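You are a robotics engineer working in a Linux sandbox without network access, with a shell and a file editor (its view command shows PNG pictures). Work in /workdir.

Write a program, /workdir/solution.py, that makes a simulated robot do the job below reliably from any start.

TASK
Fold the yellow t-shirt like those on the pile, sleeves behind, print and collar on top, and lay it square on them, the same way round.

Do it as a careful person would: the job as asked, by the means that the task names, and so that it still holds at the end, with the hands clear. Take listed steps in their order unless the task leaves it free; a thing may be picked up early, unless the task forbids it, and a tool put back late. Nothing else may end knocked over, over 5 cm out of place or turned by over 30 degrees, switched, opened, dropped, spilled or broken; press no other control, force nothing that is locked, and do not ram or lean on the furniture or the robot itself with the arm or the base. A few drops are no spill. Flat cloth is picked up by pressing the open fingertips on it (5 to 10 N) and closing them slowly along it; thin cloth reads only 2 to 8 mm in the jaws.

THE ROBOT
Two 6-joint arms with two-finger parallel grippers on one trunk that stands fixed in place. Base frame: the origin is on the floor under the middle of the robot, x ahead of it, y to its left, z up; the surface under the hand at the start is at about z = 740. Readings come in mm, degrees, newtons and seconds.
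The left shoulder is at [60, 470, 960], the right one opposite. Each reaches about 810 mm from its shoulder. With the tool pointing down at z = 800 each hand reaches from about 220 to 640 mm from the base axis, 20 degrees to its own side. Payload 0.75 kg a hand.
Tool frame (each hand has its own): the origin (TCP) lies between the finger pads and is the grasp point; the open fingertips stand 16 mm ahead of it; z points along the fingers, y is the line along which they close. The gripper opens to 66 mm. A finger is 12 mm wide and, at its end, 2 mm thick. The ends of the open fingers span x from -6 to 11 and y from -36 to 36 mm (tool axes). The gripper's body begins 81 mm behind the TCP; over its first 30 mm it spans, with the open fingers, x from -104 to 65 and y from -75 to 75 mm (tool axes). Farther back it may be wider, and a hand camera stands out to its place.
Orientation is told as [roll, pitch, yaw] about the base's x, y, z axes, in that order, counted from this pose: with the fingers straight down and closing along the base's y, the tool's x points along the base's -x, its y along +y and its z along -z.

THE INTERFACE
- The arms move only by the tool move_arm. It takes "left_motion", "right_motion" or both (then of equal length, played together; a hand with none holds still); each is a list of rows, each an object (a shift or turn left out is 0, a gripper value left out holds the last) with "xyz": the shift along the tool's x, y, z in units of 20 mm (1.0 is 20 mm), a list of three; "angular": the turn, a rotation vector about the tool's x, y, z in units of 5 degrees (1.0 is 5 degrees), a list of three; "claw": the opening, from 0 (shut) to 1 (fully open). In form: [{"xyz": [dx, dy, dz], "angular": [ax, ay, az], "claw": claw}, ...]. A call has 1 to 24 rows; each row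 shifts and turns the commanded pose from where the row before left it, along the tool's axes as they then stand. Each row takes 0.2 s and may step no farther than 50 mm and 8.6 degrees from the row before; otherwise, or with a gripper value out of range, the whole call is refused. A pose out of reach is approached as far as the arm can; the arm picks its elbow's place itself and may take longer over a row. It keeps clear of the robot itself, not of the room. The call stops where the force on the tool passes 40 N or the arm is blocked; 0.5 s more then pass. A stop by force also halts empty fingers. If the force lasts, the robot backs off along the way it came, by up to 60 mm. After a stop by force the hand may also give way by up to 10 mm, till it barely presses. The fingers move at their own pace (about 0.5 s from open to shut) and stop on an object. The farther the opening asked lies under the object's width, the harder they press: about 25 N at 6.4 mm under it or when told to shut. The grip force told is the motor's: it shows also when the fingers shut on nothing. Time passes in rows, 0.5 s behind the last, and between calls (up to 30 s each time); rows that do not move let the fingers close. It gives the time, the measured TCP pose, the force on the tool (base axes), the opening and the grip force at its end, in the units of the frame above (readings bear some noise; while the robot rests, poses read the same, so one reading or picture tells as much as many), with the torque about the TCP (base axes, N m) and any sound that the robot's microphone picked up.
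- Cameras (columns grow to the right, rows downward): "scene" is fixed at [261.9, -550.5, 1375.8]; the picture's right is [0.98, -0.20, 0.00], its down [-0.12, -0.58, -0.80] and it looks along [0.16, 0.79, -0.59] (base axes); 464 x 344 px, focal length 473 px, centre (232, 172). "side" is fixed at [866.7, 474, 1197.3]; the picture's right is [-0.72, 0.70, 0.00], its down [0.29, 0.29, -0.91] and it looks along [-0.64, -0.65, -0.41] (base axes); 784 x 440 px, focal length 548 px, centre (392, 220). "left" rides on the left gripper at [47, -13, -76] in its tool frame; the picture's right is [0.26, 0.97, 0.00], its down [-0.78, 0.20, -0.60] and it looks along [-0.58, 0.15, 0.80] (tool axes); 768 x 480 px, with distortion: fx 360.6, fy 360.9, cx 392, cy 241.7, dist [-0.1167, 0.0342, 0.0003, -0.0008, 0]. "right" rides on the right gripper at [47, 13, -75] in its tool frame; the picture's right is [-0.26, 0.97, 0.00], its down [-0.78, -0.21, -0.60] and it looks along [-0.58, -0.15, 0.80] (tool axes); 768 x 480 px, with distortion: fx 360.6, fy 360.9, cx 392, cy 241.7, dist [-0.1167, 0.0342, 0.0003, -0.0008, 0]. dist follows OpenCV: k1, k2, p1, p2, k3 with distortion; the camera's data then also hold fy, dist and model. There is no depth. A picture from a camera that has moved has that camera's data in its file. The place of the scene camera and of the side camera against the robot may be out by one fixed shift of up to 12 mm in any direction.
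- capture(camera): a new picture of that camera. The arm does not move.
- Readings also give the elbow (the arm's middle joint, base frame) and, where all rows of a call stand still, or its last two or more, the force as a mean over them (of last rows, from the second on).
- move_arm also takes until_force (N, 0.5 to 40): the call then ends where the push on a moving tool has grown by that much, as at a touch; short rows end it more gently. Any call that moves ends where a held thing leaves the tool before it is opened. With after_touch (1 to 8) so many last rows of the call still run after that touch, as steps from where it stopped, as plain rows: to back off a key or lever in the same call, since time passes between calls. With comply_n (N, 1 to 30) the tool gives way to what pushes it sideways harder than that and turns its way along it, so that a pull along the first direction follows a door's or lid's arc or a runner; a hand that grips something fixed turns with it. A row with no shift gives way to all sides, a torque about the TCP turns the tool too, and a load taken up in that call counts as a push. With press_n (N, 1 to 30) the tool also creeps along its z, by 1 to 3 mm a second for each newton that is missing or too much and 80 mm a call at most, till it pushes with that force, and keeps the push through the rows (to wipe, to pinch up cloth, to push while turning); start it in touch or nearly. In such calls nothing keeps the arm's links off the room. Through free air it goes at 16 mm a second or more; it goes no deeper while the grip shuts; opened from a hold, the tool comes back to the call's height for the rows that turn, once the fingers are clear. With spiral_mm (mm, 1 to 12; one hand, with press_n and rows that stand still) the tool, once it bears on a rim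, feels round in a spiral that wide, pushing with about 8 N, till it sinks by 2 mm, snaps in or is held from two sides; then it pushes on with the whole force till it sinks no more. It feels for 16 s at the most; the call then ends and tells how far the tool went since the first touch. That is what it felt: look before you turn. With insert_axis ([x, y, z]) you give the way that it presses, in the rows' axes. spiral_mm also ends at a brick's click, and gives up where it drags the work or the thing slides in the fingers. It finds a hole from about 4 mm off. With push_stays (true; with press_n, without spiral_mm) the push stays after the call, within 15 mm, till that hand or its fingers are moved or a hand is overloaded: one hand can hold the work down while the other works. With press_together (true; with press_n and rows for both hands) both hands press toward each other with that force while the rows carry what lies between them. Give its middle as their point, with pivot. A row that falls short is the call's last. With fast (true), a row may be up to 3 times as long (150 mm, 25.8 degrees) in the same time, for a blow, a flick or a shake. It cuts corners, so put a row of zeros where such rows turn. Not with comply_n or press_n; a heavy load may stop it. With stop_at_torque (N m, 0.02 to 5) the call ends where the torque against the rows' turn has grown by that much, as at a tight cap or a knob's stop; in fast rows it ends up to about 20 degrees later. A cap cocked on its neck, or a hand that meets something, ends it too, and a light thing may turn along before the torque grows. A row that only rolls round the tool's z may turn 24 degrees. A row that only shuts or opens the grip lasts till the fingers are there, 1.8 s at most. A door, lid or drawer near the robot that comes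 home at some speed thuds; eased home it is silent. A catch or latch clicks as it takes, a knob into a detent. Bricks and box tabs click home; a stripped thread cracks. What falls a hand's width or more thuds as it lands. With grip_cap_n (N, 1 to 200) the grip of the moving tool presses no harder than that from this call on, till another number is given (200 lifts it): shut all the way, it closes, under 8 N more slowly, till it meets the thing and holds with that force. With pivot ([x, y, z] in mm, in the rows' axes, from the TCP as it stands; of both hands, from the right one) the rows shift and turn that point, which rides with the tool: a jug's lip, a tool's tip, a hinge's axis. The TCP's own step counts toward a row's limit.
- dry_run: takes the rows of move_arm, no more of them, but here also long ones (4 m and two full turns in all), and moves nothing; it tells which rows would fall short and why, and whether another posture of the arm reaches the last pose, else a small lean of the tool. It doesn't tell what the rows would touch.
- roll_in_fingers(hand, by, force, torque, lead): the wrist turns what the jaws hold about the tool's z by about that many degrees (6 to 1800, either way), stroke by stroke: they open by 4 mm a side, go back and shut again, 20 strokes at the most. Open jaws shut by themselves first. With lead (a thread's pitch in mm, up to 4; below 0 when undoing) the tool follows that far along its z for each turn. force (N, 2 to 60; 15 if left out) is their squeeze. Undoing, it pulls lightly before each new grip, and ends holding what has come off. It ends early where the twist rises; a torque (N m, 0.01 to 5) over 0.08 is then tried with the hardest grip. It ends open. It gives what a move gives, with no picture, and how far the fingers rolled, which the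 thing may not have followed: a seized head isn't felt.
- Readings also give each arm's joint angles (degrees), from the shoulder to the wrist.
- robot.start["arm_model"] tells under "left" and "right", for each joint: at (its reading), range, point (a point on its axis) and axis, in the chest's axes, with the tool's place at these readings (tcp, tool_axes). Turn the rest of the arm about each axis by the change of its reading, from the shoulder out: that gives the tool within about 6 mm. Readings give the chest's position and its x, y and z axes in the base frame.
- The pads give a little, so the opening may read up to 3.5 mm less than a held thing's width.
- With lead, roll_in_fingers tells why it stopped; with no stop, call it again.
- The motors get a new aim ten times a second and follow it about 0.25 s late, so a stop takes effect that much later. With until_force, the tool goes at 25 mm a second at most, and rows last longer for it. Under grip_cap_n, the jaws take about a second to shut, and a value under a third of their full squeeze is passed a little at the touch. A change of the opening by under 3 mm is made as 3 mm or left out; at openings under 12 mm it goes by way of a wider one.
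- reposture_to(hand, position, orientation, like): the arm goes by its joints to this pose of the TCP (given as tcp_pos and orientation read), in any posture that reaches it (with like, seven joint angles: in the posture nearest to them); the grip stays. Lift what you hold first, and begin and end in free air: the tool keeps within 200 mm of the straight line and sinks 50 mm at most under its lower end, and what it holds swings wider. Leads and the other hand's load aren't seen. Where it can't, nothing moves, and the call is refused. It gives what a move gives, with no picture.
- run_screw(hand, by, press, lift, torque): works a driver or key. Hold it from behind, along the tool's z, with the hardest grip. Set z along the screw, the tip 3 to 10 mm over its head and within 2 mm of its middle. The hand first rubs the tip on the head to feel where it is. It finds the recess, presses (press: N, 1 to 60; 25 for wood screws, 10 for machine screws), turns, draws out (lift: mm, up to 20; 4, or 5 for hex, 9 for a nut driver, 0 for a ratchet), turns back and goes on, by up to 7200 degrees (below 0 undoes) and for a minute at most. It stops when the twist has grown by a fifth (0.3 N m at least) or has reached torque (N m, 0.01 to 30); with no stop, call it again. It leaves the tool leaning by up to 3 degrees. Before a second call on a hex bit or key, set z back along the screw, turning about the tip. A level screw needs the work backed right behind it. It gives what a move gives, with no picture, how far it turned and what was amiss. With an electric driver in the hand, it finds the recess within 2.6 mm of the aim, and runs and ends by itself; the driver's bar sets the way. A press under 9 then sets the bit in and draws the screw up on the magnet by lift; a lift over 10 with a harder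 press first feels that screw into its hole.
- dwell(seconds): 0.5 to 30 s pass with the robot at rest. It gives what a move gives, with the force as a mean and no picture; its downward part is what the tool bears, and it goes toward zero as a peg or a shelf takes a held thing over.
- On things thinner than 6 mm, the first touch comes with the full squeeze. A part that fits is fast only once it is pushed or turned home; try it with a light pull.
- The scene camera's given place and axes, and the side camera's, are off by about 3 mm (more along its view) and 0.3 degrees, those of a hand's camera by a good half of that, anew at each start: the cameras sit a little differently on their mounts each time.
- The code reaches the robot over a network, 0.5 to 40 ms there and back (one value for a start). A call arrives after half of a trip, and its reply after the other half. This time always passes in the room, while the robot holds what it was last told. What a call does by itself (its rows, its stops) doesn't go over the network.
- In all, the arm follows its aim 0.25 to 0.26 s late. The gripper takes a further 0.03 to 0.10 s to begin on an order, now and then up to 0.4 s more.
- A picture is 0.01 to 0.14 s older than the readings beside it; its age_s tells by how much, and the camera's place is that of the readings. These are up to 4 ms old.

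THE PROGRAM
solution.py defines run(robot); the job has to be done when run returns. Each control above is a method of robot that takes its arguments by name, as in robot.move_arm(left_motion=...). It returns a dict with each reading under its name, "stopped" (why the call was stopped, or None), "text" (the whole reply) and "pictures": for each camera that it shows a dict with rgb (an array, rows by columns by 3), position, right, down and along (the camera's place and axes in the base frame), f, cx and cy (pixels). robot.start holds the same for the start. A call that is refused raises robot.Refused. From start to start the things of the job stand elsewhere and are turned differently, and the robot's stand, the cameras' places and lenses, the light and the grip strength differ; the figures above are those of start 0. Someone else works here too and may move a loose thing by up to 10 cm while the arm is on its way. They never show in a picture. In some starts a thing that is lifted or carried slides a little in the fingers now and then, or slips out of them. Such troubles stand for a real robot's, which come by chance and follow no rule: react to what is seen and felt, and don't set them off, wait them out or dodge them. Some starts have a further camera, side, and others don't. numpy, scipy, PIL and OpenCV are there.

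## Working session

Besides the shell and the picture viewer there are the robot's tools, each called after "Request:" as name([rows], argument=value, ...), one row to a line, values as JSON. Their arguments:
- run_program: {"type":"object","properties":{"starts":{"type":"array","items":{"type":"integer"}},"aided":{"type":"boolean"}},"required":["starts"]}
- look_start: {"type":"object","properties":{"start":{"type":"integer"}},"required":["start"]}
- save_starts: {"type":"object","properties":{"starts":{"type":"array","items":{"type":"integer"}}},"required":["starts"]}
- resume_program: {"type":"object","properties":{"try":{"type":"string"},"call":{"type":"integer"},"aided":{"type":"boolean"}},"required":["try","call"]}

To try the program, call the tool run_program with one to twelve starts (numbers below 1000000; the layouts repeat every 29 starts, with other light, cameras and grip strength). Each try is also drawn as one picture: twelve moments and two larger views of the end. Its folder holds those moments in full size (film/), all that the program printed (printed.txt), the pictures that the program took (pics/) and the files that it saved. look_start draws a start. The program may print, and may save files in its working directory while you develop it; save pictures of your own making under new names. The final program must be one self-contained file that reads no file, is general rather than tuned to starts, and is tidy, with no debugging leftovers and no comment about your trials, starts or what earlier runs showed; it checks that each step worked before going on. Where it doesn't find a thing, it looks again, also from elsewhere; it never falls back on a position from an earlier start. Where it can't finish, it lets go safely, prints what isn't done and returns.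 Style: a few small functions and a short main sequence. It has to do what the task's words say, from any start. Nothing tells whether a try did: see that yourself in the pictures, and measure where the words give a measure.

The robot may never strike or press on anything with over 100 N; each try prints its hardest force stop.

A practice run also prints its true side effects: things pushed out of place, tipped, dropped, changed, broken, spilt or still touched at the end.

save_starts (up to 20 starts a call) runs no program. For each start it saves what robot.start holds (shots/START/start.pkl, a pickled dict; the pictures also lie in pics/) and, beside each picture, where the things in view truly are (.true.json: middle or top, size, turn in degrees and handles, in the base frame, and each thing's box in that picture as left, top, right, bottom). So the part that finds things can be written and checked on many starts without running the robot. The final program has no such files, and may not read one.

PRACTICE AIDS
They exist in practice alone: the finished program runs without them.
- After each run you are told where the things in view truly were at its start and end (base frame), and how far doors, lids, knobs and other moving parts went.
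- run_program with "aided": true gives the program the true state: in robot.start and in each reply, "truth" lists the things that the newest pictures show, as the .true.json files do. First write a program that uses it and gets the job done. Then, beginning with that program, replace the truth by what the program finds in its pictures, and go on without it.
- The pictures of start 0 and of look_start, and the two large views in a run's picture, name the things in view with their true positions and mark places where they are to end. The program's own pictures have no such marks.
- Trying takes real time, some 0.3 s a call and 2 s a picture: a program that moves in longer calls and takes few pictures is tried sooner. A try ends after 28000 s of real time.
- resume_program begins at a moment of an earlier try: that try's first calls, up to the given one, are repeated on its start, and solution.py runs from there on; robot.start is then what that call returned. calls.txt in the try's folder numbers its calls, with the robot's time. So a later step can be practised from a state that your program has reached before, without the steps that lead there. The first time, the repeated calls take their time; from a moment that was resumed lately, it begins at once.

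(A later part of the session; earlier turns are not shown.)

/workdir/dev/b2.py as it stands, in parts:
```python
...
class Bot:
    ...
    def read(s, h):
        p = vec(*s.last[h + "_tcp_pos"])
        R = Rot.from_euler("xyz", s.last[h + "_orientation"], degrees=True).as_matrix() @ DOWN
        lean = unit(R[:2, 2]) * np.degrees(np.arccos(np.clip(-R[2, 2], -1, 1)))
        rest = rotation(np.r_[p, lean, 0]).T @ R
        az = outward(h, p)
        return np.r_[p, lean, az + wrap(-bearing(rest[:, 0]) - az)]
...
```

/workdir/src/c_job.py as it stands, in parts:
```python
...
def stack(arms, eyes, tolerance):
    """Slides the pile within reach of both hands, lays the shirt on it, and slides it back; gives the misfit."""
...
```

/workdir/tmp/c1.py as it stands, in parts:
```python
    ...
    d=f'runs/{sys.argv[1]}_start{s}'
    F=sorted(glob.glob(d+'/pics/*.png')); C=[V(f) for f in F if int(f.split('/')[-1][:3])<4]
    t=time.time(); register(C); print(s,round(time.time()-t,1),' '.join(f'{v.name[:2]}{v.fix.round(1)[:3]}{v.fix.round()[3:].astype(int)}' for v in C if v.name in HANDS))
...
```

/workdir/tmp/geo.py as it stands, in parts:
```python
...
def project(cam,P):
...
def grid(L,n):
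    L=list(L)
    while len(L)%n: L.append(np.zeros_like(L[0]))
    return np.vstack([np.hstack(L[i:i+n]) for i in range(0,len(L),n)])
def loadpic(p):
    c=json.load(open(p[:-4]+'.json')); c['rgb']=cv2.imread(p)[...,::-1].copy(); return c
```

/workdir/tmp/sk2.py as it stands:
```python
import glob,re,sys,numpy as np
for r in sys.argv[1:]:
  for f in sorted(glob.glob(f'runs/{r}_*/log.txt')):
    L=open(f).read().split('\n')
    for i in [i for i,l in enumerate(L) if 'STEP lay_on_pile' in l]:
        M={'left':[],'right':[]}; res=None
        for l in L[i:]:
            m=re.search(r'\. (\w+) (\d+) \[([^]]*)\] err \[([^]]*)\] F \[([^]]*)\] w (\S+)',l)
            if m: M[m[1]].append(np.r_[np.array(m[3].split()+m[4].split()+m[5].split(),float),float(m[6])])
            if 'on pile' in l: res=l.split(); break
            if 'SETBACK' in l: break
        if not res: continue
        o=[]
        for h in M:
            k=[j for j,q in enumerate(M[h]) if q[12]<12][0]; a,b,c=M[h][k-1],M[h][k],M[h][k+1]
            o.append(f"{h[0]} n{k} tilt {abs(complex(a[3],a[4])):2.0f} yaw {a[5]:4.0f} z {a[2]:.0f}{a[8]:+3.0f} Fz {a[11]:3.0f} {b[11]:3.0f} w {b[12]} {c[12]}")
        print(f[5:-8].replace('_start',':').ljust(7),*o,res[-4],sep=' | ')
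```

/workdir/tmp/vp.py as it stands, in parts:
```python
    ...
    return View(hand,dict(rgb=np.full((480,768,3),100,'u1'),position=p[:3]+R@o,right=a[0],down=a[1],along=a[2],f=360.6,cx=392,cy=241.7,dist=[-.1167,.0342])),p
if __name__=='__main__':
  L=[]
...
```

Request:
run_program(starts=[31,32,33,42,48,49,52,53,54,55,56,57])

```text
start 31: the program ran to its end; ended at 651 s after 398 calls; force stops 0; side effects: tee is still touched; picture: runs/055_start31/film.png
truly, at the start (base frame, mm): yellow t-shirt middle [356.0, 196.0, 777.0], its own corners (two of the hem, then the upper outer ends) [[331.0, 235.0, 741.0], [366.0, 200.0, 742.0], [331.0, 93.0, 741.0], [331.0, 160.0, 741.0]], the middle of its top edge [348.0, 163.0, 801.0], 16% lying open; folded yellow t-shirt middle [457.0, -495.0, 771.0], turned -98.0 degrees; folded yellow t-shirt middle [466.0, -499.0, 750.0], turned -100.0 degrees
truly, at the end (base frame, mm): yellow t-shirt middle [414.0, 96.0, 749.0], its own corners (two of the hem, then the upper outer ends) [[509.0, 153.0, 750.0], [332.0, 347.0, 757.0], [586.0, 222.0, 741.0], [318.0, -180.0, 768.0]], the middle of its top edge [533.0, -23.0, 742.0], 59% lying open; folded yellow t-shirt middle [462.0, -482.0, 771.0], turned -101.0 degrees; folded yellow t-shirt middle [483.0, -484.0, 750.0], turned -99.0 degrees
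Setback: the shirt does not lie square on the pile
Setback: the shirt does not lie square on the pile

start 32: the program ran to its end; ended at 665 s after 402 calls; force stops 0; side effects: tee is still touched; picture: runs/055_start32/film.png
truly, at the start (base frame, mm): yellow t-shirt middle [432.0, 243.0, 777.0], its own corners (two of the hem, then the upper outer ends) [[409.0, 284.0, 741.0], [443.0, 247.0, 742.0], [403.0, 141.0, 741.0], [406.0, 209.0, 741.0]], the middle of its top edge [423.0, 211.0, 801.0], 16% lying open; folded yellow t-shirt middle [426.0, -431.0, 771.0], turned -68.0 degrees; folded yellow t-shirt middle [434.0, -420.0, 750.0], turned -71.0 degrees
truly, at the end (base frame, mm): yellow t-shirt middle [397.0, 92.0, 747.0], its own corners (two of the hem, then the upper outer ends) [[449.0, 182.0, 752.0], [318.0, 291.0, 757.0], [626.0, 217.0, 747.0], [315.0, -192.0, 756.0]], the middle of its top edge [528.0, -51.0, 742.0], 64% lying open; folded yellow t-shirt middle [428.0, -402.0, 750.0], turned -84.0 degrees; folded yellow t-shirt middle [420.0, -412.0, 771.0], turned -84.0 degrees
Setback: the fingers found no hold on the cloth
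Setback: the shirt does not lie on the pile with its print up
Setback: the shirt does not lie square on the pile

start 33: the program ran to its end; ended at 192 s after 112 calls; force stops 0; side effects: none; picture: runs/055_start33/film.png
truly, at the start (base frame, mm): yellow t-shirt middle [354.0, 169.0, 777.0], its own corners (two of the hem, then the upper outer ends) [[341.0, 214.0, 741.0], [366.0, 170.0, 742.0], [302.0, 77.0, 741.0], [321.0, 142.0, 741.0]], the middle of its top edge [338.0, 140.0, 801.0], 16% lying open; folded yellow t-shirt middle [437.0, -352.0, 771.0], turned -97.0 degrees; folded yellow t-shirt middle [446.0, -355.0, 750.0], turned -100.0 degrees
truly, at the end (base frame, mm): yellow t-shirt middle [430.0, -347.0, 794.0], its own corners (two of the hem, then the upper outer ends) [[567.0, -330.0, 776.0], [490.0, -462.0, 783.0], [488.0, -323.0, 796.0], [450.0, -431.0, 793.0]], the middle of its top edge [541.0, -378.0, 784.0], 27% lying open
The shirt lies folded on the pile.

start 42: the program ran to its end; ended at 188 s after 112 calls; force stops 0; side effects: none; picture: runs/055_start42/film.png
truly, at the start (base frame, mm): yellow t-shirt middle [409.0, 282.0, 777.0], its own corners (two of the hem, then the upper outer ends) [[374.0, 313.0, 741.0], [418.0, 289.0, 742.0], [413.0, 176.0, 741.0], [395.0, 241.0, 741.0]], the middle of its top edge [410.0, 248.0, 801.0], 16% lying open; folded yellow t-shirt middle [409.0, -280.0, 771.0], turned -109.0 degrees; folded yellow t-shirt middle [419.0, -279.0, 750.0], turned -112.0 degrees
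truly, at the end (base frame, mm): yellow t-shirt middle [376.0, -265.0, 794.0], its own corners (two of the hem, then the upper outer ends) [[505.0, -275.0, 790.0], [449.0, -347.0, 793.0], [445.0, -260.0, 802.0], [370.0, -339.0, 794.0]], the middle of its top edge [477.0, -322.0, 789.0], 27% lying open
The shirt lies folded on the pile.

start 48: the program ran to its end; ended at 596 s after 347 calls; force stops 1, the hardest at 42 N; side effects: tee is still touched; picture: runs/055_start48/film.png
truly, at the start (base frame, mm): yellow t-shirt middle [471.0, 334.0, 777.0], its own corners (two of the hem, then the upper outer ends) [[444.0, 373.0, 741.0], [482.0, 339.0, 742.0], [451.0, 230.0, 741.0], [449.0, 298.0, 741.0]], the middle of its top edge [465.0, 301.0, 801.0], 16% lying open; folded yellow t-shirt middle [583.0, -320.0, 771.0], turned -78.0 degrees; folded yellow t-shirt middle [594.0, -307.0, 750.0], turned -81.0 degrees
truly, at the end (base frame, mm): yellow t-shirt middle [333.0, 107.0, 745.0], its own corners (two of the hem, then the upper outer ends) [[546.0, 72.0, 742.0], [312.0, -165.0, 776.0], [376.0, -72.0, 751.0], [366.0, 301.0, 769.0]], the middle of its top edge [396.0, 215.0, 748.0], 50% lying open; folded yellow t-shirt middle [570.0, -306.0, 771.0], turned -79.0 degrees; folded yellow t-shirt middle [582.0, -294.0, 750.0], turned -78.0 degrees
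Setback: the right hand does not reach the cloth
Setback: the collar did not come to lie open

start 49: the program ran to its end; ended at 398 s after 238 calls; force stops 0; side effects: none; picture: runs/055_start49/film.png
truly, at the start (base frame, mm): yellow t-shirt middle [376.0, 212.0, 777.0], its own corners (two of the hem, then the upper outer ends) [[355.0, 254.0, 741.0], [387.0, 216.0, 742.0], [343.0, 112.0, 741.0], [349.0, 180.0, 741.0]], the middle of its top edge [366.0, 181.0, 801.0], 16% lying open; folded yellow t-shirt middle [385.0, -280.0, 771.0], turned -78.0 degrees; folded yellow t-shirt middle [396.0, -267.0, 750.0], turned -81.0 degrees
truly, at the end (base frame, mm): yellow t-shirt middle [343.0, -276.0, 792.0], its own corners (two of the hem, then the upper outer ends) [[482.0, -205.0, 769.0], [428.0, -372.0, 801.0], [389.0, -267.0, 792.0], [386.0, -334.0, 791.0]], the middle of its top edge [448.0, -337.0, 790.0], 28% lying open
Setback: the shirt does not lie on the pile with its print up
The shirt lies folded on the pile.

start 52: the program ran to its end; ended at 228 s after 138 calls; force stops 0; side effects: none; picture: runs/055_start52/film.png
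truly, at the start (base frame, mm): yellow t-shirt middle [435.0, 185.0, 777.0], its own corners (two of the hem, then the upper outer ends) [[423.0, 231.0, 741.0], [447.0, 186.0, 742.0], [381.0, 94.0, 741.0], [402.0, 159.0, 741.0]], the middle of its top edge [418.0, 157.0, 801.0], 16% lying open
truly, at the end (base frame, mm): yellow t-shirt middle [387.0, -510.0, 794.0], its own corners (two of the hem, then the upper outer ends) [[494.0, -404.0, 785.0], [505.0, -577.0, 789.0], [415.0, -449.0, 796.0], [444.0, -544.0, 789.0]], the middle of its top edge [503.0, -500.0, 784.0], 27% lying open
The shirt lies folded on the pile.

start 53: the program ran to its end; ended at 570 s after 335 calls; force stops 1, the hardest at 40 N; side effects: tee is still touched; picture: runs/055_start53/film.png
truly, at the start (base frame, mm): yellow t-shirt middle [466.0, 291.0, 777.0], its own corners (two of the hem, then the upper outer ends) [[439.0, 329.0, 741.0], [477.0, 296.0, 742.0], [448.0, 187.0, 741.0], [444.0, 255.0, 741.0]], the middle of its top edge [460.0, 258.0, 801.0], 16% lying open; folded yellow t-shirt middle [432.0, -327.0, 771.0], turned -75.0 degrees; folded yellow t-shirt middle [442.0, -314.0, 750.0], turned -77.0 degrees
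truly, at the end (base frame, mm): yellow t-shirt middle [342.0, 118.0, 752.0], its own corners (two of the hem, then the upper outer ends) [[531.0, 43.0, 742.0], [306.0, -168.0, 776.0], [484.0, 112.0, 745.0], [348.0, 271.0, 782.0]], the middle of its top edge [292.0, 284.0, 754.0], 45% lying open; folded yellow t-shirt middle [437.0, -309.0, 771.0], turned -84.0 degrees; folded yellow t-shirt middle [450.0, -301.0, 750.0], turned -84.0 degrees
Setback: the shirt does not lie square on the pile
Setback: the shirt does not lie square on the pile

start 54: the program ran to its end; ended at 668 s after 385 calls; force stops 0; side effects: tee is still touched; picture: runs/055_start54/film.png
truly, at the start (base frame, mm): yellow t-shirt middle [323.0, 320.0, 777.0], its own corners (two of the hem, then the upper outer ends) [[305.0, 364.0, 741.0], [334.0, 323.0, 742.0], [281.0, 223.0, 741.0], [293.0, 290.0, 741.0]], the middle of its top edge [310.0, 290.0, 801.0], 16% lying open; folded yellow t-shirt middle [390.0, -218.0, 771.0], turned -97.0 degrees; folded yellow t-shirt middle [399.0, -221.0, 750.0], turned -100.0 degrees
truly, at the end (base frame, mm): yellow t-shirt middle [353.0, 143.0, 754.0], its own corners (two of the hem, then the upper outer ends) [[505.0, 265.0, 750.0], [326.0, 397.0, 755.0], [263.0, 75.0, 741.0], [323.0, -61.0, 741.0]], the middle of its top edge [315.0, -51.0, 776.0], 38% lying open; folded yellow t-shirt middle [369.0, -213.0, 771.0], turned -103.0 degrees; folded yellow t-shirt middle [384.0, -221.0, 750.0], turned -103.0 degrees
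Setback: the shirt does not lie on the pile with its print up
Setback: stopped in row 21 (right hand): the held thing left the tool; the commanded pose is now the measured one
Setback: the shirt does not lie on the pile with its print up

start 55: the program ran to its end; ended at 570 s after 322 calls; force stops 0; side effects: tee is still touched; picture: runs/055_start55/film.png
truly, at the start (base frame, mm): yellow t-shirt middle [385.0, 163.0, 777.0], its own corners (two of the hem, then the upper outer ends) [[378.0, 210.0, 741.0], [396.0, 163.0, 742.0], [320.0, 80.0, 741.0], [348.0, 141.0, 741.0]], the middle of its top edge [364.0, 137.0, 801.0], 16% lying open; folded yellow t-shirt middle [409.0, -447.0, 771.0], turned -70.0 degrees; folded yellow t-shirt middle [418.0, -435.0, 750.0], turned -72.0 degrees
truly, at the end (base frame, mm): yellow t-shirt middle [369.0, 68.0, 749.0], its own corners (two of the hem, then the upper outer ends) [[301.0, 293.0, 774.0], [366.0, 79.0, 757.0], [302.0, -185.0, 755.0], [608.0, 129.0, 749.0]], the middle of its top edge [432.0, -99.0, 742.0], 56% lying open; folded yellow t-shirt middle [450.0, -417.0, 750.0], turned -76.0 degrees; folded yellow t-shirt middle [439.0, -427.0, 771.0], turned -76.0 degrees
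Setback: the shirt does not lie square on the pile
Setback: the collar does not show

start 56: the program ran to its end; ended at 575 s after 362 calls; force stops 0; side effects: tee is still touched; picture: runs/055_start56/film.png
truly, at the start (base frame, mm): yellow t-shirt middle [439.0, 126.0, 777.0], its own corners (two of the hem, then the upper outer ends) [[426.0, 171.0, 741.0], [450.0, 127.0, 742.0], [388.0, 33.0, 741.0], [406.0, 99.0, 741.0]], the middle of its top edge [423.0, 97.0, 801.0], 16% lying open; folded yellow t-shirt middle [439.0, -492.0, 771.0], turned -70.0 degrees; folded yellow t-shirt middle [448.0, -480.0, 750.0], turned -73.0 degrees
truly, at the end (base frame, mm): yellow t-shirt middle [365.0, 28.0, 749.0], its own corners (two of the hem, then the upper outer ends) [[342.0, 325.0, 742.0], [523.0, 173.0, 742.0], [422.0, -172.0, 741.0], [348.0, -24.0, 741.0]], the middle of its top edge [425.0, -156.0, 769.0], 52% lying open; folded yellow t-shirt middle [451.0, -476.0, 750.0], turned -77.0 degrees; folded yellow t-shirt middle [446.0, -494.0, 771.0], turned -76.0 degrees
Setback: the shirt does not lie square on the pile
Setback: the collar did not come to lie open

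start 57: the program ran to its end; ended at 585 s after 356 calls; force stops 0; side effects: tee is still touched; picture: runs/055_start57/film.png
truly, at the start (base frame, mm): yellow t-shirt middle [499.0, 162.0, 777.0], its own corners (two of the hem, then the upper outer ends) [[464.0, 193.0, 741.0], [508.0, 168.0, 742.0], [503.0, 56.0, 741.0], [485.0, 121.0, 741.0]], the middle of its top edge [500.0, 128.0, 801.0], 16% lying open; folded yellow t-shirt middle [549.0, -396.0, 771.0], turned -65.0 degrees; folded yellow t-shirt middle [556.0, -388.0, 750.0], turned -68.0 degrees
truly, at the end (base frame, mm): yellow t-shirt middle [398.0, 105.0, 746.0], its own corners (two of the hem, then the upper outer ends) [[596.0, 263.0, 749.0], [615.0, -25.0, 742.0], [314.0, -174.0, 757.0], [272.0, 368.0, 759.0]], the middle of its top edge [378.0, 108.0, 746.0], 72% lying open; folded yellow t-shirt middle [558.0, -373.0, 771.0], turned -72.0 degrees; folded yellow t-shirt middle [569.0, -365.0, 750.0], turned -72.0 degrees
Setback: the shirt does not lie square on the pile
Setback: the shirt does not lie square on the pile
```

```bash
cd /workdir; for s in 31 32 33 42 48 49 52 53 54 55 56 57; do echo "== $s $(grep VAR runs/055_start$s/log.txt | grep -o "'dip': [0-9]*")"; grep -h "tail\|diagonal\| flat \| strip \|bundle\|on pile\|misfit [0-9]\|SETBACK\|!!" runs/055_start$s/log.txt | grep -v "STEP\|LOOK" | cut -c1-150; done
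```

```text
== 31 'dip': 9
28s #20 tail 26.0
47s #31 diagonal True False -134.0 108508.0
67s #43 flat True (422+341j) -85.0 -91.4 91.6 9.8 (452+191j)
89s #55 flat False (402+412j) -95.0 -90.7 94.9 9.8 (498+148j)
105s #66 strip (393+161j) 83.1 (476.8 174.6 16.0) 159.8 190.4
128s #80 bundle (393+62j) 79.6 (250.9 186.1 7.1)
141s #88 bundle (381+111j) -179.2 (220.8 196.1 14.2)
159s #101 bundle (381+111j) -179.5 (220.9 197.8 14.1)
187s #114 on pile (22-2j) 0.8 -127.3 131.2 -115.6 113.2 -0.3 (250.1 221.9 5.9)
187s #114 misfit 26.3 21
226s #137 SETBACK stack the shirt does not lie square on the pile
253s #156 tail 24.0
274s #167 diagonal False False 145.1 112212.0
297s #182 tail 12.0
316s #193 diagonal False True -145.9 115984.0
340s #208 tail 20.0
360s #219 diagonal False False 157.3 102688.0
383s #234 tail 30.0
402s #245 diagonal True True -140.6 115428.0
422s #257 flat False (426+387j) -90.7 -94.5 96.3 18.7 (451+205j)
444s #269 flat True (399+356j) -94.8 -90.7 87.3 7.8 (489+142j)
466s #281 flat False (407+415j) -94.4 -90.6 98.1 8.7 (476+146j)
480s #292 strip (395+167j) 85.2 (473.0 173.0 8.5) 165.6 186.3
502s #306 bundle (387+70j) 72.7 (239.1 183.9 16.1)
515s #314 bundle (384+108j) -171.8 (225.8 190.8 14.9)
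525s #322 bundle (384+124j) 167.8 (223.4 191.2 15.2)
542s #335 bundle (383+123j) 167.6 (225.8 191.0 13.5)
570s #348 on pile (16-19j) -21.9 -114.2 134.4 -113.7 96.5 -1.8 (242.1 207.6 3.3)
570s #348 misfit 28.9 22
607s #371 SETBACK stack the shirt does not lie square on the pile
634s #390 tail 16.0
== 32 'dip': 9
27s #18 tail 66.0
45s #30 SETBACK spread the fingers found no hold on the cloth
45s #30 SETBACK lay_out the fingers found no hold on the cloth
84s #53 tail 214.0
116s #72 tail 56.0
136s #83 diagonal False False 152.3 89784.0
159s #98 tail 68.0
178s #109 diagonal True True -131.0 116772.0
197s #121 flat False (412+399j) -87.6 -91.3 97.5 8.0 (461+175j)
213s #132 strip (403+160j) 84.6 (450.5 182.0 31.0) 200.7 178.0
239s #148 bundle (390+100j) 80.4 (278.2 207.9 3.8)
251s #156 bundle (376+121j) 177.2 (266.5 208.4 3.5)
266s #166 bundle (376+121j) 176.8 (266.3 209.0 3.8)
291s #179 SETBACK misfit the shirt does not lie on the pile with its print up
327s #199 SETBACK stack the shirt does not lie on the pile with its print up
353s #216 tail -22.0
372s #227 diagonal False False 140.2 113664.0
394s #242 tail 94.0
413s #253 diagonal False True -174.4 123076.0
435s #268 tail 94.0
455s #279 diagonal True False -139.5 119388.0
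474s #291 flat True (382+347j) -83.0 -88.6 78.1 12.2 (452+210j)
495s #303 flat False (399+409j) -97.2 -90.4 103.6 7.3 (504+133j)
510s #314 strip (382+155j) 82.2 (479.3 167.9 16.3) 150.9 183.8
531s #326 bundle (376+51j) 81.3 (250.9 185.6 6.4)
543s #334 bundle (370+114j) -178.6 (238.7 187.2 9.0)
557s #344 bundle (370+113j) -178.6 (238.4 188.1 8.8)
586s #357 on pile (-14+26j) 9.3 -137.4 116.9 -113.9 120.9 3.9 (250.1 223.3 6.4)
586s #357 misfit 25.6 23
620s #377 SETBACK stack the shirt does not lie square on the pile
646s #394 tail 88.0
== 33 'dip': 5
26s #18 tail 44.0
44s #29 diagonal True False -133.2 118308.0
65s #41 flat True (447+332j) -95.2 -97.2 103.6 29.5 (470+93j)
87s #53 flat False (421+417j) -95.9 -92.7 107.5 5.2 (495+148j)
102s #64 strip (397+166j) 82.4 (478.5 182.0 7.9) 165.7 195.8
123s #76 bundle (387+72j) 80.5 (241.4 192.0 3.1)
136s #84 bundle (392+110j) -179.6 (235.1 191.9 3.2)
150s #94 bundle (392+110j) -179.6 (235.8 193.4 3.2)
179s #107 on pile (6+16j) -16.2 -128.3 130.2 -112.6 109.4 -5.0 (239.8 220.1 6.7)
179s #107 misfit 17.3 21
== 42 'dip': 5
25s #18 tail 30.0
43s #29 diagonal True False -131.1 131272.0
62s #41 flat True (421+349j) -94.1 -94.2 99.6 4.7 (475+113j)
85s #53 flat False (402+409j) -95.4 -91.5 100.2 4.8 (494+143j)
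100s #64 strip (390+158j) 81.7 (476.4 171.9 10.8) 158.1 185.2
120s #76 bundle (362+71j) 74.9 (248.0 191.6 7.7)
133s #84 bundle (376+138j) -177.8 (239.8 190.9 7.7)
146s #94 bundle (376+137j) -177.8 (240.8 190.2 6.9)
175s #107 on pile (-14+3j) -15.3 -138.2 116.7 -113.5 110.3 0.2 (252.3 217.9 4.6)
175s #107 misfit 16.2 21
== 48 'dip': 5
27s #18 tail 56.0
45s #29 diagonal True False -134.8 112424.0
68s #41 flat True (427+344j) -86.3 -92.8 96.4 3.4 (455+188j)
93s #53 flat False (412+414j) -96.0 -91.3 100.8 3.3 (501+155j)
108s #64 strip (405+156j) 84.2 (475.4 180.0 11.5) 162.7 190.6
131s #76 bundle (393+66j) 83.4 (241.0 190.1 16.7)
143s #84 bundle (399+160j) -177.6 (239.5 191.8 7.2)
158s #94 bundle (399+159j) -177.7 (240.1 193.6 6.8)
158s #94 SETBACK lay_on_pile the right hand does not reach the cloth
195s #115 SETBACK stack the right hand does not reach the cloth
220s #132 tail inf
256s #151 tail inf
289s #170 tail 136.0
308s #181 diagonal False False 3.2 98964.0
331s #196 tail 88.0
354s #207 diagonal False False 10.0 98020.0
380s #222 tail 38.0
400s #233 diagonal False False -178.4 99492.0
426s #248 tail 90.0
449s #259 diagonal False False -135.4 89544.0
454s #265 SETBACK lay_out the collar did not come to lie open
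472s #280 !! stopped in row 3 (left hand): the force on the tool passed its limit at 42 N (the readings are from after the stop); the commanded pose i
484s #287 tail 58.0
503s #298 diagonal False False -172.6 100388.0
525s #313 tail 132.0
548s #324 diagonal False False 11.9 77460.0
575s #339 tail 90.0
== 49 'dip': 5
27s #18 tail 44.0
46s #29 diagonal True False -132.8 123392.0
66s #41 flat True (430+358j) -82.6 -90.6 94.2 8.1 (453+213j)
87s #53 flat False (420+408j) -95.9 -90.9 109.2 2.2 (500+144j)
103s #64 strip (406+156j) 84.1 (472.4 191.7 13.3) 169.1 210.5
123s #76 bundle (388+66j) 82.5 (248.0 209.4 17.0)
136s #84 bundle (391+118j) -178.2 (241.6 208.8 8.5)
149s #94 bundle (391+117j) -178.1 (241.9 207.3 8.6)
178s #107 SETBACK misfit the shirt does not lie on the pile with its print up
212s #127 SETBACK stack the shirt does not lie on the pile with its print up
239s #144 tail 16.0
259s #155 diagonal True False -141.7 117976.0
279s #167 flat True (425+337j) -89.7 -91.8 93.5 7.6 (457+153j)
300s #179 flat False (414+416j) -94.2 -89.8 105.4 3.7 (480+159j)
316s #190 strip (414+166j) 86.9 (472.3 186.2 13.8) 176.2 198.4
337s #202 bundle (400+65j) 84.3 (229.0 213.8 5.9)
350s #210 bundle (387+124j) -178.9 (225.1 213.2 17.8)
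363s #220 bundle (386+124j) -178.9 (226.1 213.7 16.7)
386s #233 on pile (-6+1j) -27.1 -126.2 127.4 -112.4 125.4 -2.3 (240.9 235.8 6.5)
386s #233 misfit 20.8 22
== 52 'dip': 9
34s #24 tail 42.0
53s #35 diagonal True False -134.3 115660.0
74s #47 flat True (420+340j) -83.5 -90.2 98.2 6.8 (447+207j)
95s #59 flat False (405+396j) -89.8 -90.2 110.6 6.5 (482+138j)
111s #70 strip (390+160j) 84.6 (466.3 192.5 7.7) 171.0 197.5
141s #88 bundle (374+66j) 80.1 (240.4 206.6 4.2)
154s #96 bundle (379+110j) 175.2 (237.1 206.4 5.0)
177s #113 bundle (379+110j) 175.2 (236.9 207.0 4.8)
206s #126 on pile (2+0j) -8.7 -124.8 118.7 -114.0 122.4 1.4 (237.2 229.0 4.9)
206s #126 misfit 14.9 21
== 53 'dip': 5
27s #18 tail 16.0
46s #29 diagonal True False -130.1 128756.0
66s #41 flat True (419+332j) -91.0 -93.1 92.5 12.8 (473+146j)
93s #53 flat False (397+409j) -94.8 -91.4 96.6 11.6 (491+151j)
108s #64 strip (389+164j) 83.4 (472.0 168.6 13.7) 162.1 183.2
130s #76 bundle (380+64j) 85.0 (247.2 191.6 3.3)
142s #84 bundle (370+115j) 179.3 (235.8 190.1 11.3)
156s #94 bundle (371+114j) 179.3 (237.1 192.2 12.0)
192s #107 on pile (-34-4j) -29.4 -164.7 116.5 -115.8 97.2 -3.1 (269.2 211.1 7.6)
192s #107 misfit 42.7 21
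228s #127 SETBACK stack the shirt does not lie square on the pile
252s #144 tail 86.0
273s #155 diagonal True False 153.9 112944.0
296s #170 tail 50.0
317s #181 diagonal True True -136.9 99492.0
337s #193 flat False (419+378j) -94.6 -96.9 102.2 8.3 (457+172j)
353s #204 strip (383+147j) 80.2 (442.2 180.4 13.7) 185.8 178.4
378s #220 bundle (356+67j) 79.8 (239.7 210.6 6.5)
392s #228 bundle (360+125j) 172.4 (263.1 211.6 9.8)
401s #236 bundle (386+120j) 169.2 (264.2 212.1 10.0)
415s #246 bundle (385+120j) 168.9 (265.9 214.3 8.3)
440s #259 on pile (-70+11j) 0.8 -162.7 117.2 -130.1 106.3 -0.9 (272.2 231.5 5.4)
440s #259 misfit 67.0 22
468s #276 !! stopped in row 7 (right hand): the force on the tool passed its limit at 40 N (the readings are from after the stop); the commanded pose 
484s #284 SETBACK stack the shirt does not lie square on the pile
509s #301 tail 42.0
529s #312 diagonal False False 7.3 86700.0
551s #327 tail 122.0
== 54 'dip': 5
26s #18 tail 48.0
48s #29 diagonal True False -133.0 110368.0
76s #41 flat True (419+398j) -83.8 -91.6 96.2 7.1 (449+213j)
101s #53 flat False (405+407j) -96.4 -91.1 100.0 7.4 (483+147j)
115s #64 strip (396+158j) 83.5 (469.7 181.3 10.8) 167.4 192.5
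136s #76 bundle (392+58j) 79.1 (248.4 192.5 7.5)
149s #84 bundle (378+112j) -178.3 (241.6 199.3 6.4)
158s #92 bundle (383+126j) 169.7 (243.2 200.2 7.5)
171s #102 bundle (382+125j) 169.9 (242.9 201.6 5.8)
203s #115 SETBACK misfit the shirt does not lie on the pile with its print up
237s #135 SETBACK stack the shirt does not lie on the pile with its print up
261s #152 tail 20.0
284s #163 diagonal False False 144.4 113908.0
310s #178 tail 34.0
333s #189 diagonal True True -149.3 104380.0
350s #194 !! stopped in row 21 (right hand): the held thing left the tool; the commanded pose is now the measured one []
350s #194 SETBACK lay_out stopped in row 21 (right hand): the held thing left the tool; the commanded pose is now the measured one
385s #217 tail 34.0
404s #228 diagonal False False 8.0 99492.0
426s #243 tail 44.0
445s #254 diagonal True False -132.0 119864.0
468s #266 flat True (439+396j) -89.0 -92.5 104.3 12.1 (466+158j)
492s #278 flat False (420+413j) -96.6 -91.7 107.3 3.0 (491+148j)
507s #289 strip (410+161j) 83.8 (472.8 195.6 6.2) 176.8 200.5
525s #301 bundle (392+69j) 80.7 (248.3 213.4 17.4)
537s #309 bundle (383+113j) -178.8 (242.5 213.5 14.7)
546s #317 bundle (382+124j) 170.9 (243.7 212.6 15.4)
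558s #327 bundle (382+123j) 171.0 (243.8 212.5 14.9)
586s #340 SETBACK misfit the shirt does not lie on the pile with its print up
620s #360 SETBACK stack the shirt does not lie on the pile with its print up
647s #377 tail 100.0
== 55 'dip': 9
26s #18 tail 8.0
49s #29 diagonal True False -135.7 111852.0
72s #41 flat True (422+339j) -84.2 -91.1 94.2 19.2 (456+175j)
96s #53 flat False (408+400j) -95.9 -93.5 93.6 7.1 (493+138j)
111s #64 strip (388+159j) 79.0 (473.9 170.4 12.4) 156.6 182.4
137s #76 bundle (367+62j) 76.3 (254.0 181.4 7.0)
150s #84 bundle (370+133j) -178.0 (224.1 189.2 7.2)
166s #95 bundle (373+132j) -178.1 (228.5 190.4 7.3)
191s #108 on pile (-10-28j) 23.3 -140.5 120.5 -132.5 103.2 -3.1 (249.8 225.8 5.1)
191s #108 misfit 30.5 21
228s #129 SETBACK stack the shirt does not lie square on the pile
253s #146 tail -20.0
276s #157 diagonal False False 157.9 104072.0
299s #172 tail 110.0
319s #183 diagonal False True -138.7 74540.0
342s #198 tail 114.0
362s #209 diagonal False False 10.0 74124.0
385s #224 tail 28.0
404s #235 diagonal True True -145.0 115640.0
427s #247 flat False (420+395j) -81.3 -93.8 92.9 7.4 (428+234j)
451s #259 flat True (402+349j) -94.7 -89.7 102.9 6.5 (476+83j)
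477s #271 SETBACK fold_near_side the collar does not show
500s #288 tail 94.0
523s #299 diagonal True False -109.7 77036.0
549s #314 tail 50.0
== 56 'dip': 5
34s #24 tail 6.0
53s #35 diagonal True False -133.4 117432.0
73s #47 flat True (417+338j) -82.7 -91.1 94.0 10.0 (442+222j)
95s #59 flat False (415+394j) -90.2 -90.2 110.1 4.2 (484+148j)
111s #70 strip (403+150j) 83.5 (473.8 193.8 9.6) 176.5 204.5
139s #88 bundle (395+54j) 85.5 (246.1 218.1 9.5)
151s #96 bundle (375+107j) 171.4 (240.1 220.6 7.1)
161s #104 bundle (378+114j) 171.0 (242.5 219.2 6.8)
184s #121 bundle (378+112j) 170.9 (243.4 221.5 6.5)
213s #134 on pile (26+8j) -14.6 -117.9 139.9 -124.4 130.7 3.2 (249.4 243.8 5.6)
213s #134 misfit 30.4 21
256s #161 SETBACK stack the shirt does not lie square on the pile
289s #184 tail 52.0
309s #195 diagonal False False 9.8 106852.0
332s #210 tail 116.0
352s #221 diagonal False False 11.3 100784.0
375s #236 tail 50.0
394s #247 diagonal False False -101.0 101084.0
417s #262 tail 142.0
436s #273 diagonal False False 18.2 67372.0
441s #279 SETBACK lay_out the collar did not come to lie open
472s #302 tail 122.0
492s #313 diagonal False False 16.9 74712.0
515s #328 tail 100.0
535s #339 diagonal False False 15.8 99744.0
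557s #354 tail 14.0
== 57 'dip': 5
26s #18 tail 14.0
45s #29 diagonal True False -130.9 128412.0
64s #41 flat True (410+319j) -78.5 -93.6 77.5 30.1 (445+188j)
85s #53 flat False (394+401j) -91.8 -92.5 87.6 8.2 (483+164j)
100s #64 strip (391+158j) 82.0 (471.3 174.2 8.8) 167.7 181.0
121s #76 bundle (380+66j) 79.8 (250.4 187.6 6.6)
135s #84 bundle (381+118j) 173.9 (238.2 190.5 6.2)
149s #94 bundle (381+117j) 174.4 (238.0 192.9 5.9)
172s #107 on pile (-2-1j) -0.5 -144.8 118.0 -116.5 102.3 -1.2 (252.1 216.1 4.3)
172s #107 misfit 22.8 21
207s #127 SETBACK stack the shirt does not lie square on the pile
233s #144 tail 22.0
253s #155 diagonal True False 141.8 116604.0
275s #170 tail 46.0
294s #181 diagonal False False -166.4 133224.0
317s #196 tail 46.0
335s #207 diagonal True False -135.0 125556.0
355s #219 flat True (395+336j) -91.5 -93.9 67.5 15.8 (476+136j)
382s #231 flat False (397+400j) -93.3 -92.5 90.9 13.0 (487+151j)
397s #242 strip (391+154j) 82.7 (473.7 171.7 15.2) 154.4 184.9
417s #254 bundle (379+57j) 81.2 (256.5 191.0 7.6)
429s #262 bundle (384+122j) 171.8 (242.5 192.3 6.7)
443s #272 bundle (384+121j) 171.7 (243.0 194.2 7.4)
466s #285 on pile (-6+9j) -2.4 -150.9 114.1 -115.0 94.3 -1.2 (258.7 207.2 3.4)
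466s #285 misfit 28.9 22
500s #305 SETBACK stack the shirt does not lie square on the pile
527s #322 tail 16.0
546s #333 diagonal False False 8.2 104836.0
568s #348 tail 32.0
```

```bash
cd /workdir; cat tmp/fin.py tmp/sh.py; python3 tmp/sk2.py 055; ls runs/055_start31 | head -80
```

```text
# fin.py RUN cols scale starts... : the shirt on the pile from the right hand's camera, at its own height, with the pile's rectangle
import sys,glob,re,cv2,numpy as np,os
sys.path.insert(0,'/workdir/tmp'); from geo import *
run,cols,sc=sys.argv[1],int(sys.argv[2]),float(sys.argv[3]); L=[]
for s in sys.argv[4:]:
    d=f'runs/{run}_start{s}' if run!='-' else glob.glob(f'runs/{s}_*')[0]; full=open(d+'/log.txt').read(); log=full[:full.rfind('on pile')] if 'on pile' in full else ''; m=re.findall(r'clear \w+ \(([^)]*)\) (\S+)',log)
    K=re.findall(r'LOOK \d+ lies_square fix \[(\[[^]]*\])',log)
    if not m or not K: continue
    c,h=complex(m[-1][0]),float(m[-1][1]); back=len(re.findall(r'LOOK',full[len(log):])); F=sorted(glob.glob(d+'/pics/*_right.png'))[:-back or None]; k=-1
    p=loadpic(F[k]); fix=np.array(eval(K[k])); ax=cv2.Rodrigues(np.radians(fix[:3]))[0].T@np.array([p[x] for x in('right','down','along')])
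    p.update(position=p['position']+fix[3:],right=ax[0],down=ax[1],along=ax[2])
    R=int(os.environ.get("R",165)); i,j=np.indices((int(2*R*sc),)*2); z=c+np.exp(1j*np.radians(h))*((R-i/sc)+1j*(R-j/sc))
    uv=np.nan_to_num(project(p,np.stack([z.real,z.imag,np.full(z.shape,793.)],-1)),nan=-9).astype('f4')
    im=cv2.remap(p['rgb'],uv[...,0],uv[...,1],cv2.INTER_CUBIC)[...,::-1].copy(); im=np.clip(im*(215/np.percentile(im[...,2],90)),0,255).astype('u1')
    for g,col in (0,(255,255,255)),(25,(0,0,255)): cv2.rectangle(im,(int((R-107-g)*sc),int((R-122-g)*sc)),(int((R+107+g)*sc),int((R+122+g)*sc)),col,1)
    cv2.putText(im,s,(3,14),0,.5,(0,255,0)); L.append(im)
cv2.imwrite('tmp/a.png',grid(L,cols))
# sh.py RUN cols scale  start[:i,j,k|:pattern] ...   -> tmp/a.png
import sys,glob,cv2,numpy as np,os
sys.path.insert(0,'/workdir/tmp'); from geo import grid
run,cols,sc=sys.argv[1],int(sys.argv[2]),float(sys.argv[3]); L=[]
X=eval(os.environ.get('X','(160,820)')); Y=eval(os.environ.get('Y','(-330,560)'))
for a in sys.argv[4:]:
    s,*sel=a.split(':'); F=sorted(glob.glob(f'runs/{run}_start{s}/top*.png'))
    if sel:
        F=[f for k in sel[0].split(',') for f in ([g for g in F if os.path.basename(g).startswith(f'top{int(k):02d}')] if k.isdigit() else F[int(k):][:1] if k[0]=='-' else [g for g in F if k in g])]
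    for f in F:
        im=cv2.imread(f)[(X[0]-120)//2:(X[1]-120)//2,(Y[0]+780)//2:(Y[1]+780)//2][::-1,::-1]
        im=cv2.resize(im,None,fx=sc,fy=sc,interpolation=cv2.INTER_AREA if sc<1 else cv2.INTER_CUBIC)
        cv2.putText(im,s+':'+os.path.basename(f)[3:-4][:14],(3,12),0,.42,(0,255,0)); L.append(im)
cv2.imwrite('tmp/a.png',grid(L,cols))
055:31  | l n3 tilt 39 yaw  -90 z 753 +5 Fz   8   8 w 5.9 5.6 | r n3 tilt 42 yaw   90 z 750+17 Fz  10   6 w 6.1 5.9 | -0.3
055:31  | l n3 tilt 39 yaw -102 z 750+12 Fz  10  12 w 8.8 7.0 | r n3 tilt 39 yaw   78 z 756 +6 Fz   6   5 w 5.4 5.0 | -1.8
055:32  | l n3 tilt 39 yaw  -89 z 752 +8 Fz  11  10 w 6.7 6.2 | r n3 tilt 43 yaw   91 z 751 +9 Fz   6   4 w 5.8 5.5 | 3.9
055:33  | l n3 tilt 38 yaw  -90 z 749+11 Fz   7  11 w 7.8 6.2 | r n3 tilt 42 yaw   85 z 753+12 Fz   6   6 w 5.3 5.0 | -5.0
055:42  | l n3 tilt 38 yaw  -88 z 753+10 Fz   9  10 w 6.8 6.1 | r n3 tilt 48 yaw   82 z 753+13 Fz   7   5 w 6.5 6.1 | 0.2
055:49  | l n3 tilt 38 yaw  -89 z 752 +7 Fz  10  10 w 4.8 4.2 | r n3 tilt 45 yaw   86 z 749+13 Fz   7   8 w 6.4 6.2 | -2.3
055:52  | l n3 tilt 39 yaw  -95 z 752+13 Fz  13  12 w 6.0 5.1 | r n3 tilt 40 yaw   85 z 747+12 Fz   5   6 w 7.5 6.3 | 1.4
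055:53  | l n3 tilt 38 yaw  -91 z 750+13 Fz  13  10 w 6.0 5.5 | r n3 tilt 40 yaw   89 z 755+12 Fz   6   8 w 10.2 9.0 | -3.1
055:53  | l n3 tilt 38 yaw -101 z 753+10 Fz  11   9 w 6.0 5.5 | r n3 tilt 38 yaw   79 z 750+16 Fz  10   9 w 7.5 6.8 | -0.9
055:55  | l n3 tilt 39 yaw  -88 z 752+12 Fz  12  10 w 7.4 6.4 | r n3 tilt 47 yaw   87 z 751+15 Fz   9   9 w 7.7 7.4 | -3.1
055:56  | l n3 tilt 39 yaw  -99 z 753+12 Fz  12  10 w 3.2 2.8 | r n3 tilt 38 yaw   81 z 755 +4 Fz   7   5 w 5.0 4.5 | 3.2
055:57  | l n3 tilt 38 yaw  -96 z 750+20 Fz  19  15 w 8.8 7.1 | r n3 tilt 39 yaw   84 z 750+17 Fz  13  10 w 5.8 5.4 | -1.2
055:57  | l n3 tilt 38 yaw  -98 z 749+21 Fz  20  16 w 9.2 6.8 | r n3 tilt 38 yaw   82 z 755+14 Fz  10   6 w 7.1 6.8 | -1.2
calls.txt
film
film.png
log.txt
pics
printed.txt
solution.py
top01_None.png
top02_None.png
top03_lay_out.png
top04_spread.png
top05_lay_out.png
top06_fold_near_side.png
top07_fold_near_side.png
top08_fold_hem.png
top09_stack.png
top10_stack.png
top11_turn_shirt.png
top12_turn_shirt.png
top13_stack.png
top14_stack.png
top15_slide_pile.png
top16_stack.png
top17_misfit.png
top18_take_off.png
top19_stack.png
top20_slide_pile.png
top21_slide_pile.png
top22_None.png
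top23_None.png
top24_lay_out.png
top25_spread.png
top26_lay_out.png
top27_lay_out.png
top28_spread.png
top29_lay_out.png
top30_lay_out.png
top31_spread.png
top32_lay_out.png
top33_lay_out.png
top34_spread.png
top35_lay_out.png
top36_fold_near_side.png
top37_fold_near_side.png
top38_fold_near_side.png
top39_fold_hem.png
top40_stack.png
top41_stack.png
top42_turn_shirt.png
top43_turn_shirt.png
top44_turn_shirt.png
top45_stack.png
top46_stack.png
top47_slide_pile.png
top48_stack.png
top49_misfit.png
top50_take_off.png
top51_stack.png
top52_slide_pile.png
top53_slide_pile.png
top54_None.png
top55_None.png
top56_lay_out.png
top57_spread.png
```

```bash
cd /workdir; ls runs/055_start33/pics | tr '\n' ' '; grep LOOK runs/055_start33/log.txt | cut -c1-60; tail -12 runs/055_start33/calls.txt
```

```text
000_left.json 000_left.png 000_right.json 000_right.png 000_scene.json 000_scene.png 000_side.json 000_side.png 002_left.json 002_left.png 003_right.json 003_right.png 006_right.json 006_right.png 008_left.json 008_left.png 009_right.json 009_right.png 010_scene.json 010_scene.png 021_right.json 021_right.png 034_left.json 034_left.png 035_scene.json 035_scene.png 047_left.json 047_left.png 048_right.json 048_right.png 049_scene.json 049_scene.png 062_left.json 062_left.png 063_right.json 063_right.png 064_scene.json 064_scene.png 075_left.json 075_left.png 076_right.json 076_right.png 077_scene.json 077_scene.png 088_right.json 088_right.png 090_left.json 090_left.png 091_scene.json 091_scene.png 099_left.json 099_left.png 100_scene.json 100_scene.png 102_right.json 102_right.png 108_right.json 108_right.png 110_left.json 110_left.png 111_scene.json 111_scene.png 126_right.json 126_right.png 132_right.json 132_right.png 6s #5 LOOK 1 None fix [[0.63, -0.23, 1.57, 2.16, 1.26, 3.18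]
8s #9 LOOK 2 lay_out fix [[-2.38, -0.41, -1.68, 0.38, 1.44, 
26s #18 LOOK 3 spread fix [[0.59, -0.83, 1.77, -2.17, -3.91,
44s #29 LOOK 4 lay_out fix [[-2.66, -1.03, -1.91, -0.52, 1.1
65s #41 LOOK 5 fold_near_side fix [[-2.26, -0.5, -1.73, -0.2
87s #53 LOOK 6 fold_near_side fix [[-3.35, -1.11, -2.29, 0.8
102s #64 LOOK 7 fold_hem fix [[-3.21, -0.95, -2.15, 1.86, 1.
121s #73 LOOK 8 stack fix [[0.43, -0.22, 1.71, 1.65, -0.11, 
123s #76 LOOK 9 turn_shirt fix [[-2.66, -1.17, -1.79, 4.96, 
136s #84 LOOK 10 turn_shirt fix [[-2.38, -1.11, -1.8, 2.15, 
138s #86 LOOK 11 stack fix [[0.43, -0.19, 1.6, 2.16, 0.83, 2
148s #91 LOOK 12 slide_pile fix [[0.47, -0.28, 1.84, -0.23, 
150s #94 LOOK 13 stack fix [[-2.42, -0.95, -1.71, 2.69, -0.2
179s #107 LOOK 14 misfit fix [[0.53, -0.08, 1.75, -0.35, 4.0
192s #112 LOOK 15 slide_pile fix [[0.48, -0.14, 1.9, 2.33, 1
101 166.8 s move_arm
102 172.4 s move_arm
103 173.8 s move_arm
104 175.4 s move_arm
105 176.7 s move_arm
106 179.2 s move_arm
107 179.3 s capture
108 183.6 s move_arm
109 187.9 s move_arm
110 189.3 s move_arm
111 192.2 s move_arm
112 192.3 s capture
```

```bash
cd /workdir; cat > tmp/fin2.py <<'EOF'
# fin2.py RUN cols scale starts... : every landing on the pile
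import sys,glob,re,cv2,numpy as np,os
sys.path.insert(0,'/workdir/tmp'); from geo import *
def landings(d):
    full=open(d+'/log.txt').read(); caps=[int(l.split()[0]) for l in open(d+'/calls.txt') if 'capture' in l]
    F=[f for f in sorted(glob.glob(d+'/pics/*.png')) if '/000_' not in f]
    for m in re.finditer(r'#(\d+) LOOK \d+ misfit fix \[(\[[^]]*\])',full):
        c=re.findall(r'clear \w+ \(([^)]*)\) (\S+)',full[:m.start()])[-1]
        p=loadpic(F[caps.index(int(m[1]))]); fix=np.array(eval(m[2])); r=re.search(r'misfit (\d+)|SETBACK misfit',full[m.end():])
        yield p,fix,complex(c[0]),float(c[1]),r[1] or 'X',int(m[1])
if __name__=='__main__':
  run,cols,sc=sys.argv[1],int(sys.argv[2]),float(sys.argv[3]); L=[]
  for s in sys.argv[4:] or [f.split('start')[1] for f in sorted(glob.glob(f'runs/{run}_start*'))]:
    for p,fix,c,h,res,n in landings(f'runs/{run}_start{s}'):
        ax=cv2.Rodrigues(np.radians(fix[:3]))[0].T@np.array([p[x] for x in('right','down','along')])
        p.update(position=p['position']+fix[3:],right=ax[0],down=ax[1],along=ax[2])
        R=int(os.environ.get("R",170)); i,j=np.indices((int(2*R*sc),)*2); z=c+np.exp(1j*np.radians(h))*((R-i/sc)+1j*(R-j/sc))
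        uv=np.nan_to_num(project(p,np.stack([z.real,z.imag,np.full(z.shape,793.)],-1)),nan=-9).astype('f4')
        im=cv2.remap(p['rgb'],uv[...,0],uv[...,1],cv2.INTER_CUBIC)[...,::-1].copy(); im=np.clip(im*(215/np.percentile(im[...,2],90)),0,255).astype('u1')
        for g,col in (0,(255,255,255)),(25,(0,0,255)): cv2.rectangle(im,(int((R-107-g)*sc),int((R-122-g)*sc)),(int((R+107+g)*sc),int((R+122+g)*sc)),col,1)
        cv2.putText(im,f'{s} #{n} m{res}',(3,14),0,.5,(0,255,0)); L.append(im)
  cv2.imwrite('tmp/a.png',grid(L,cols))
EOF
python3 tmp/fin2.py 055 6 0.95
```

```text
(no output)
```

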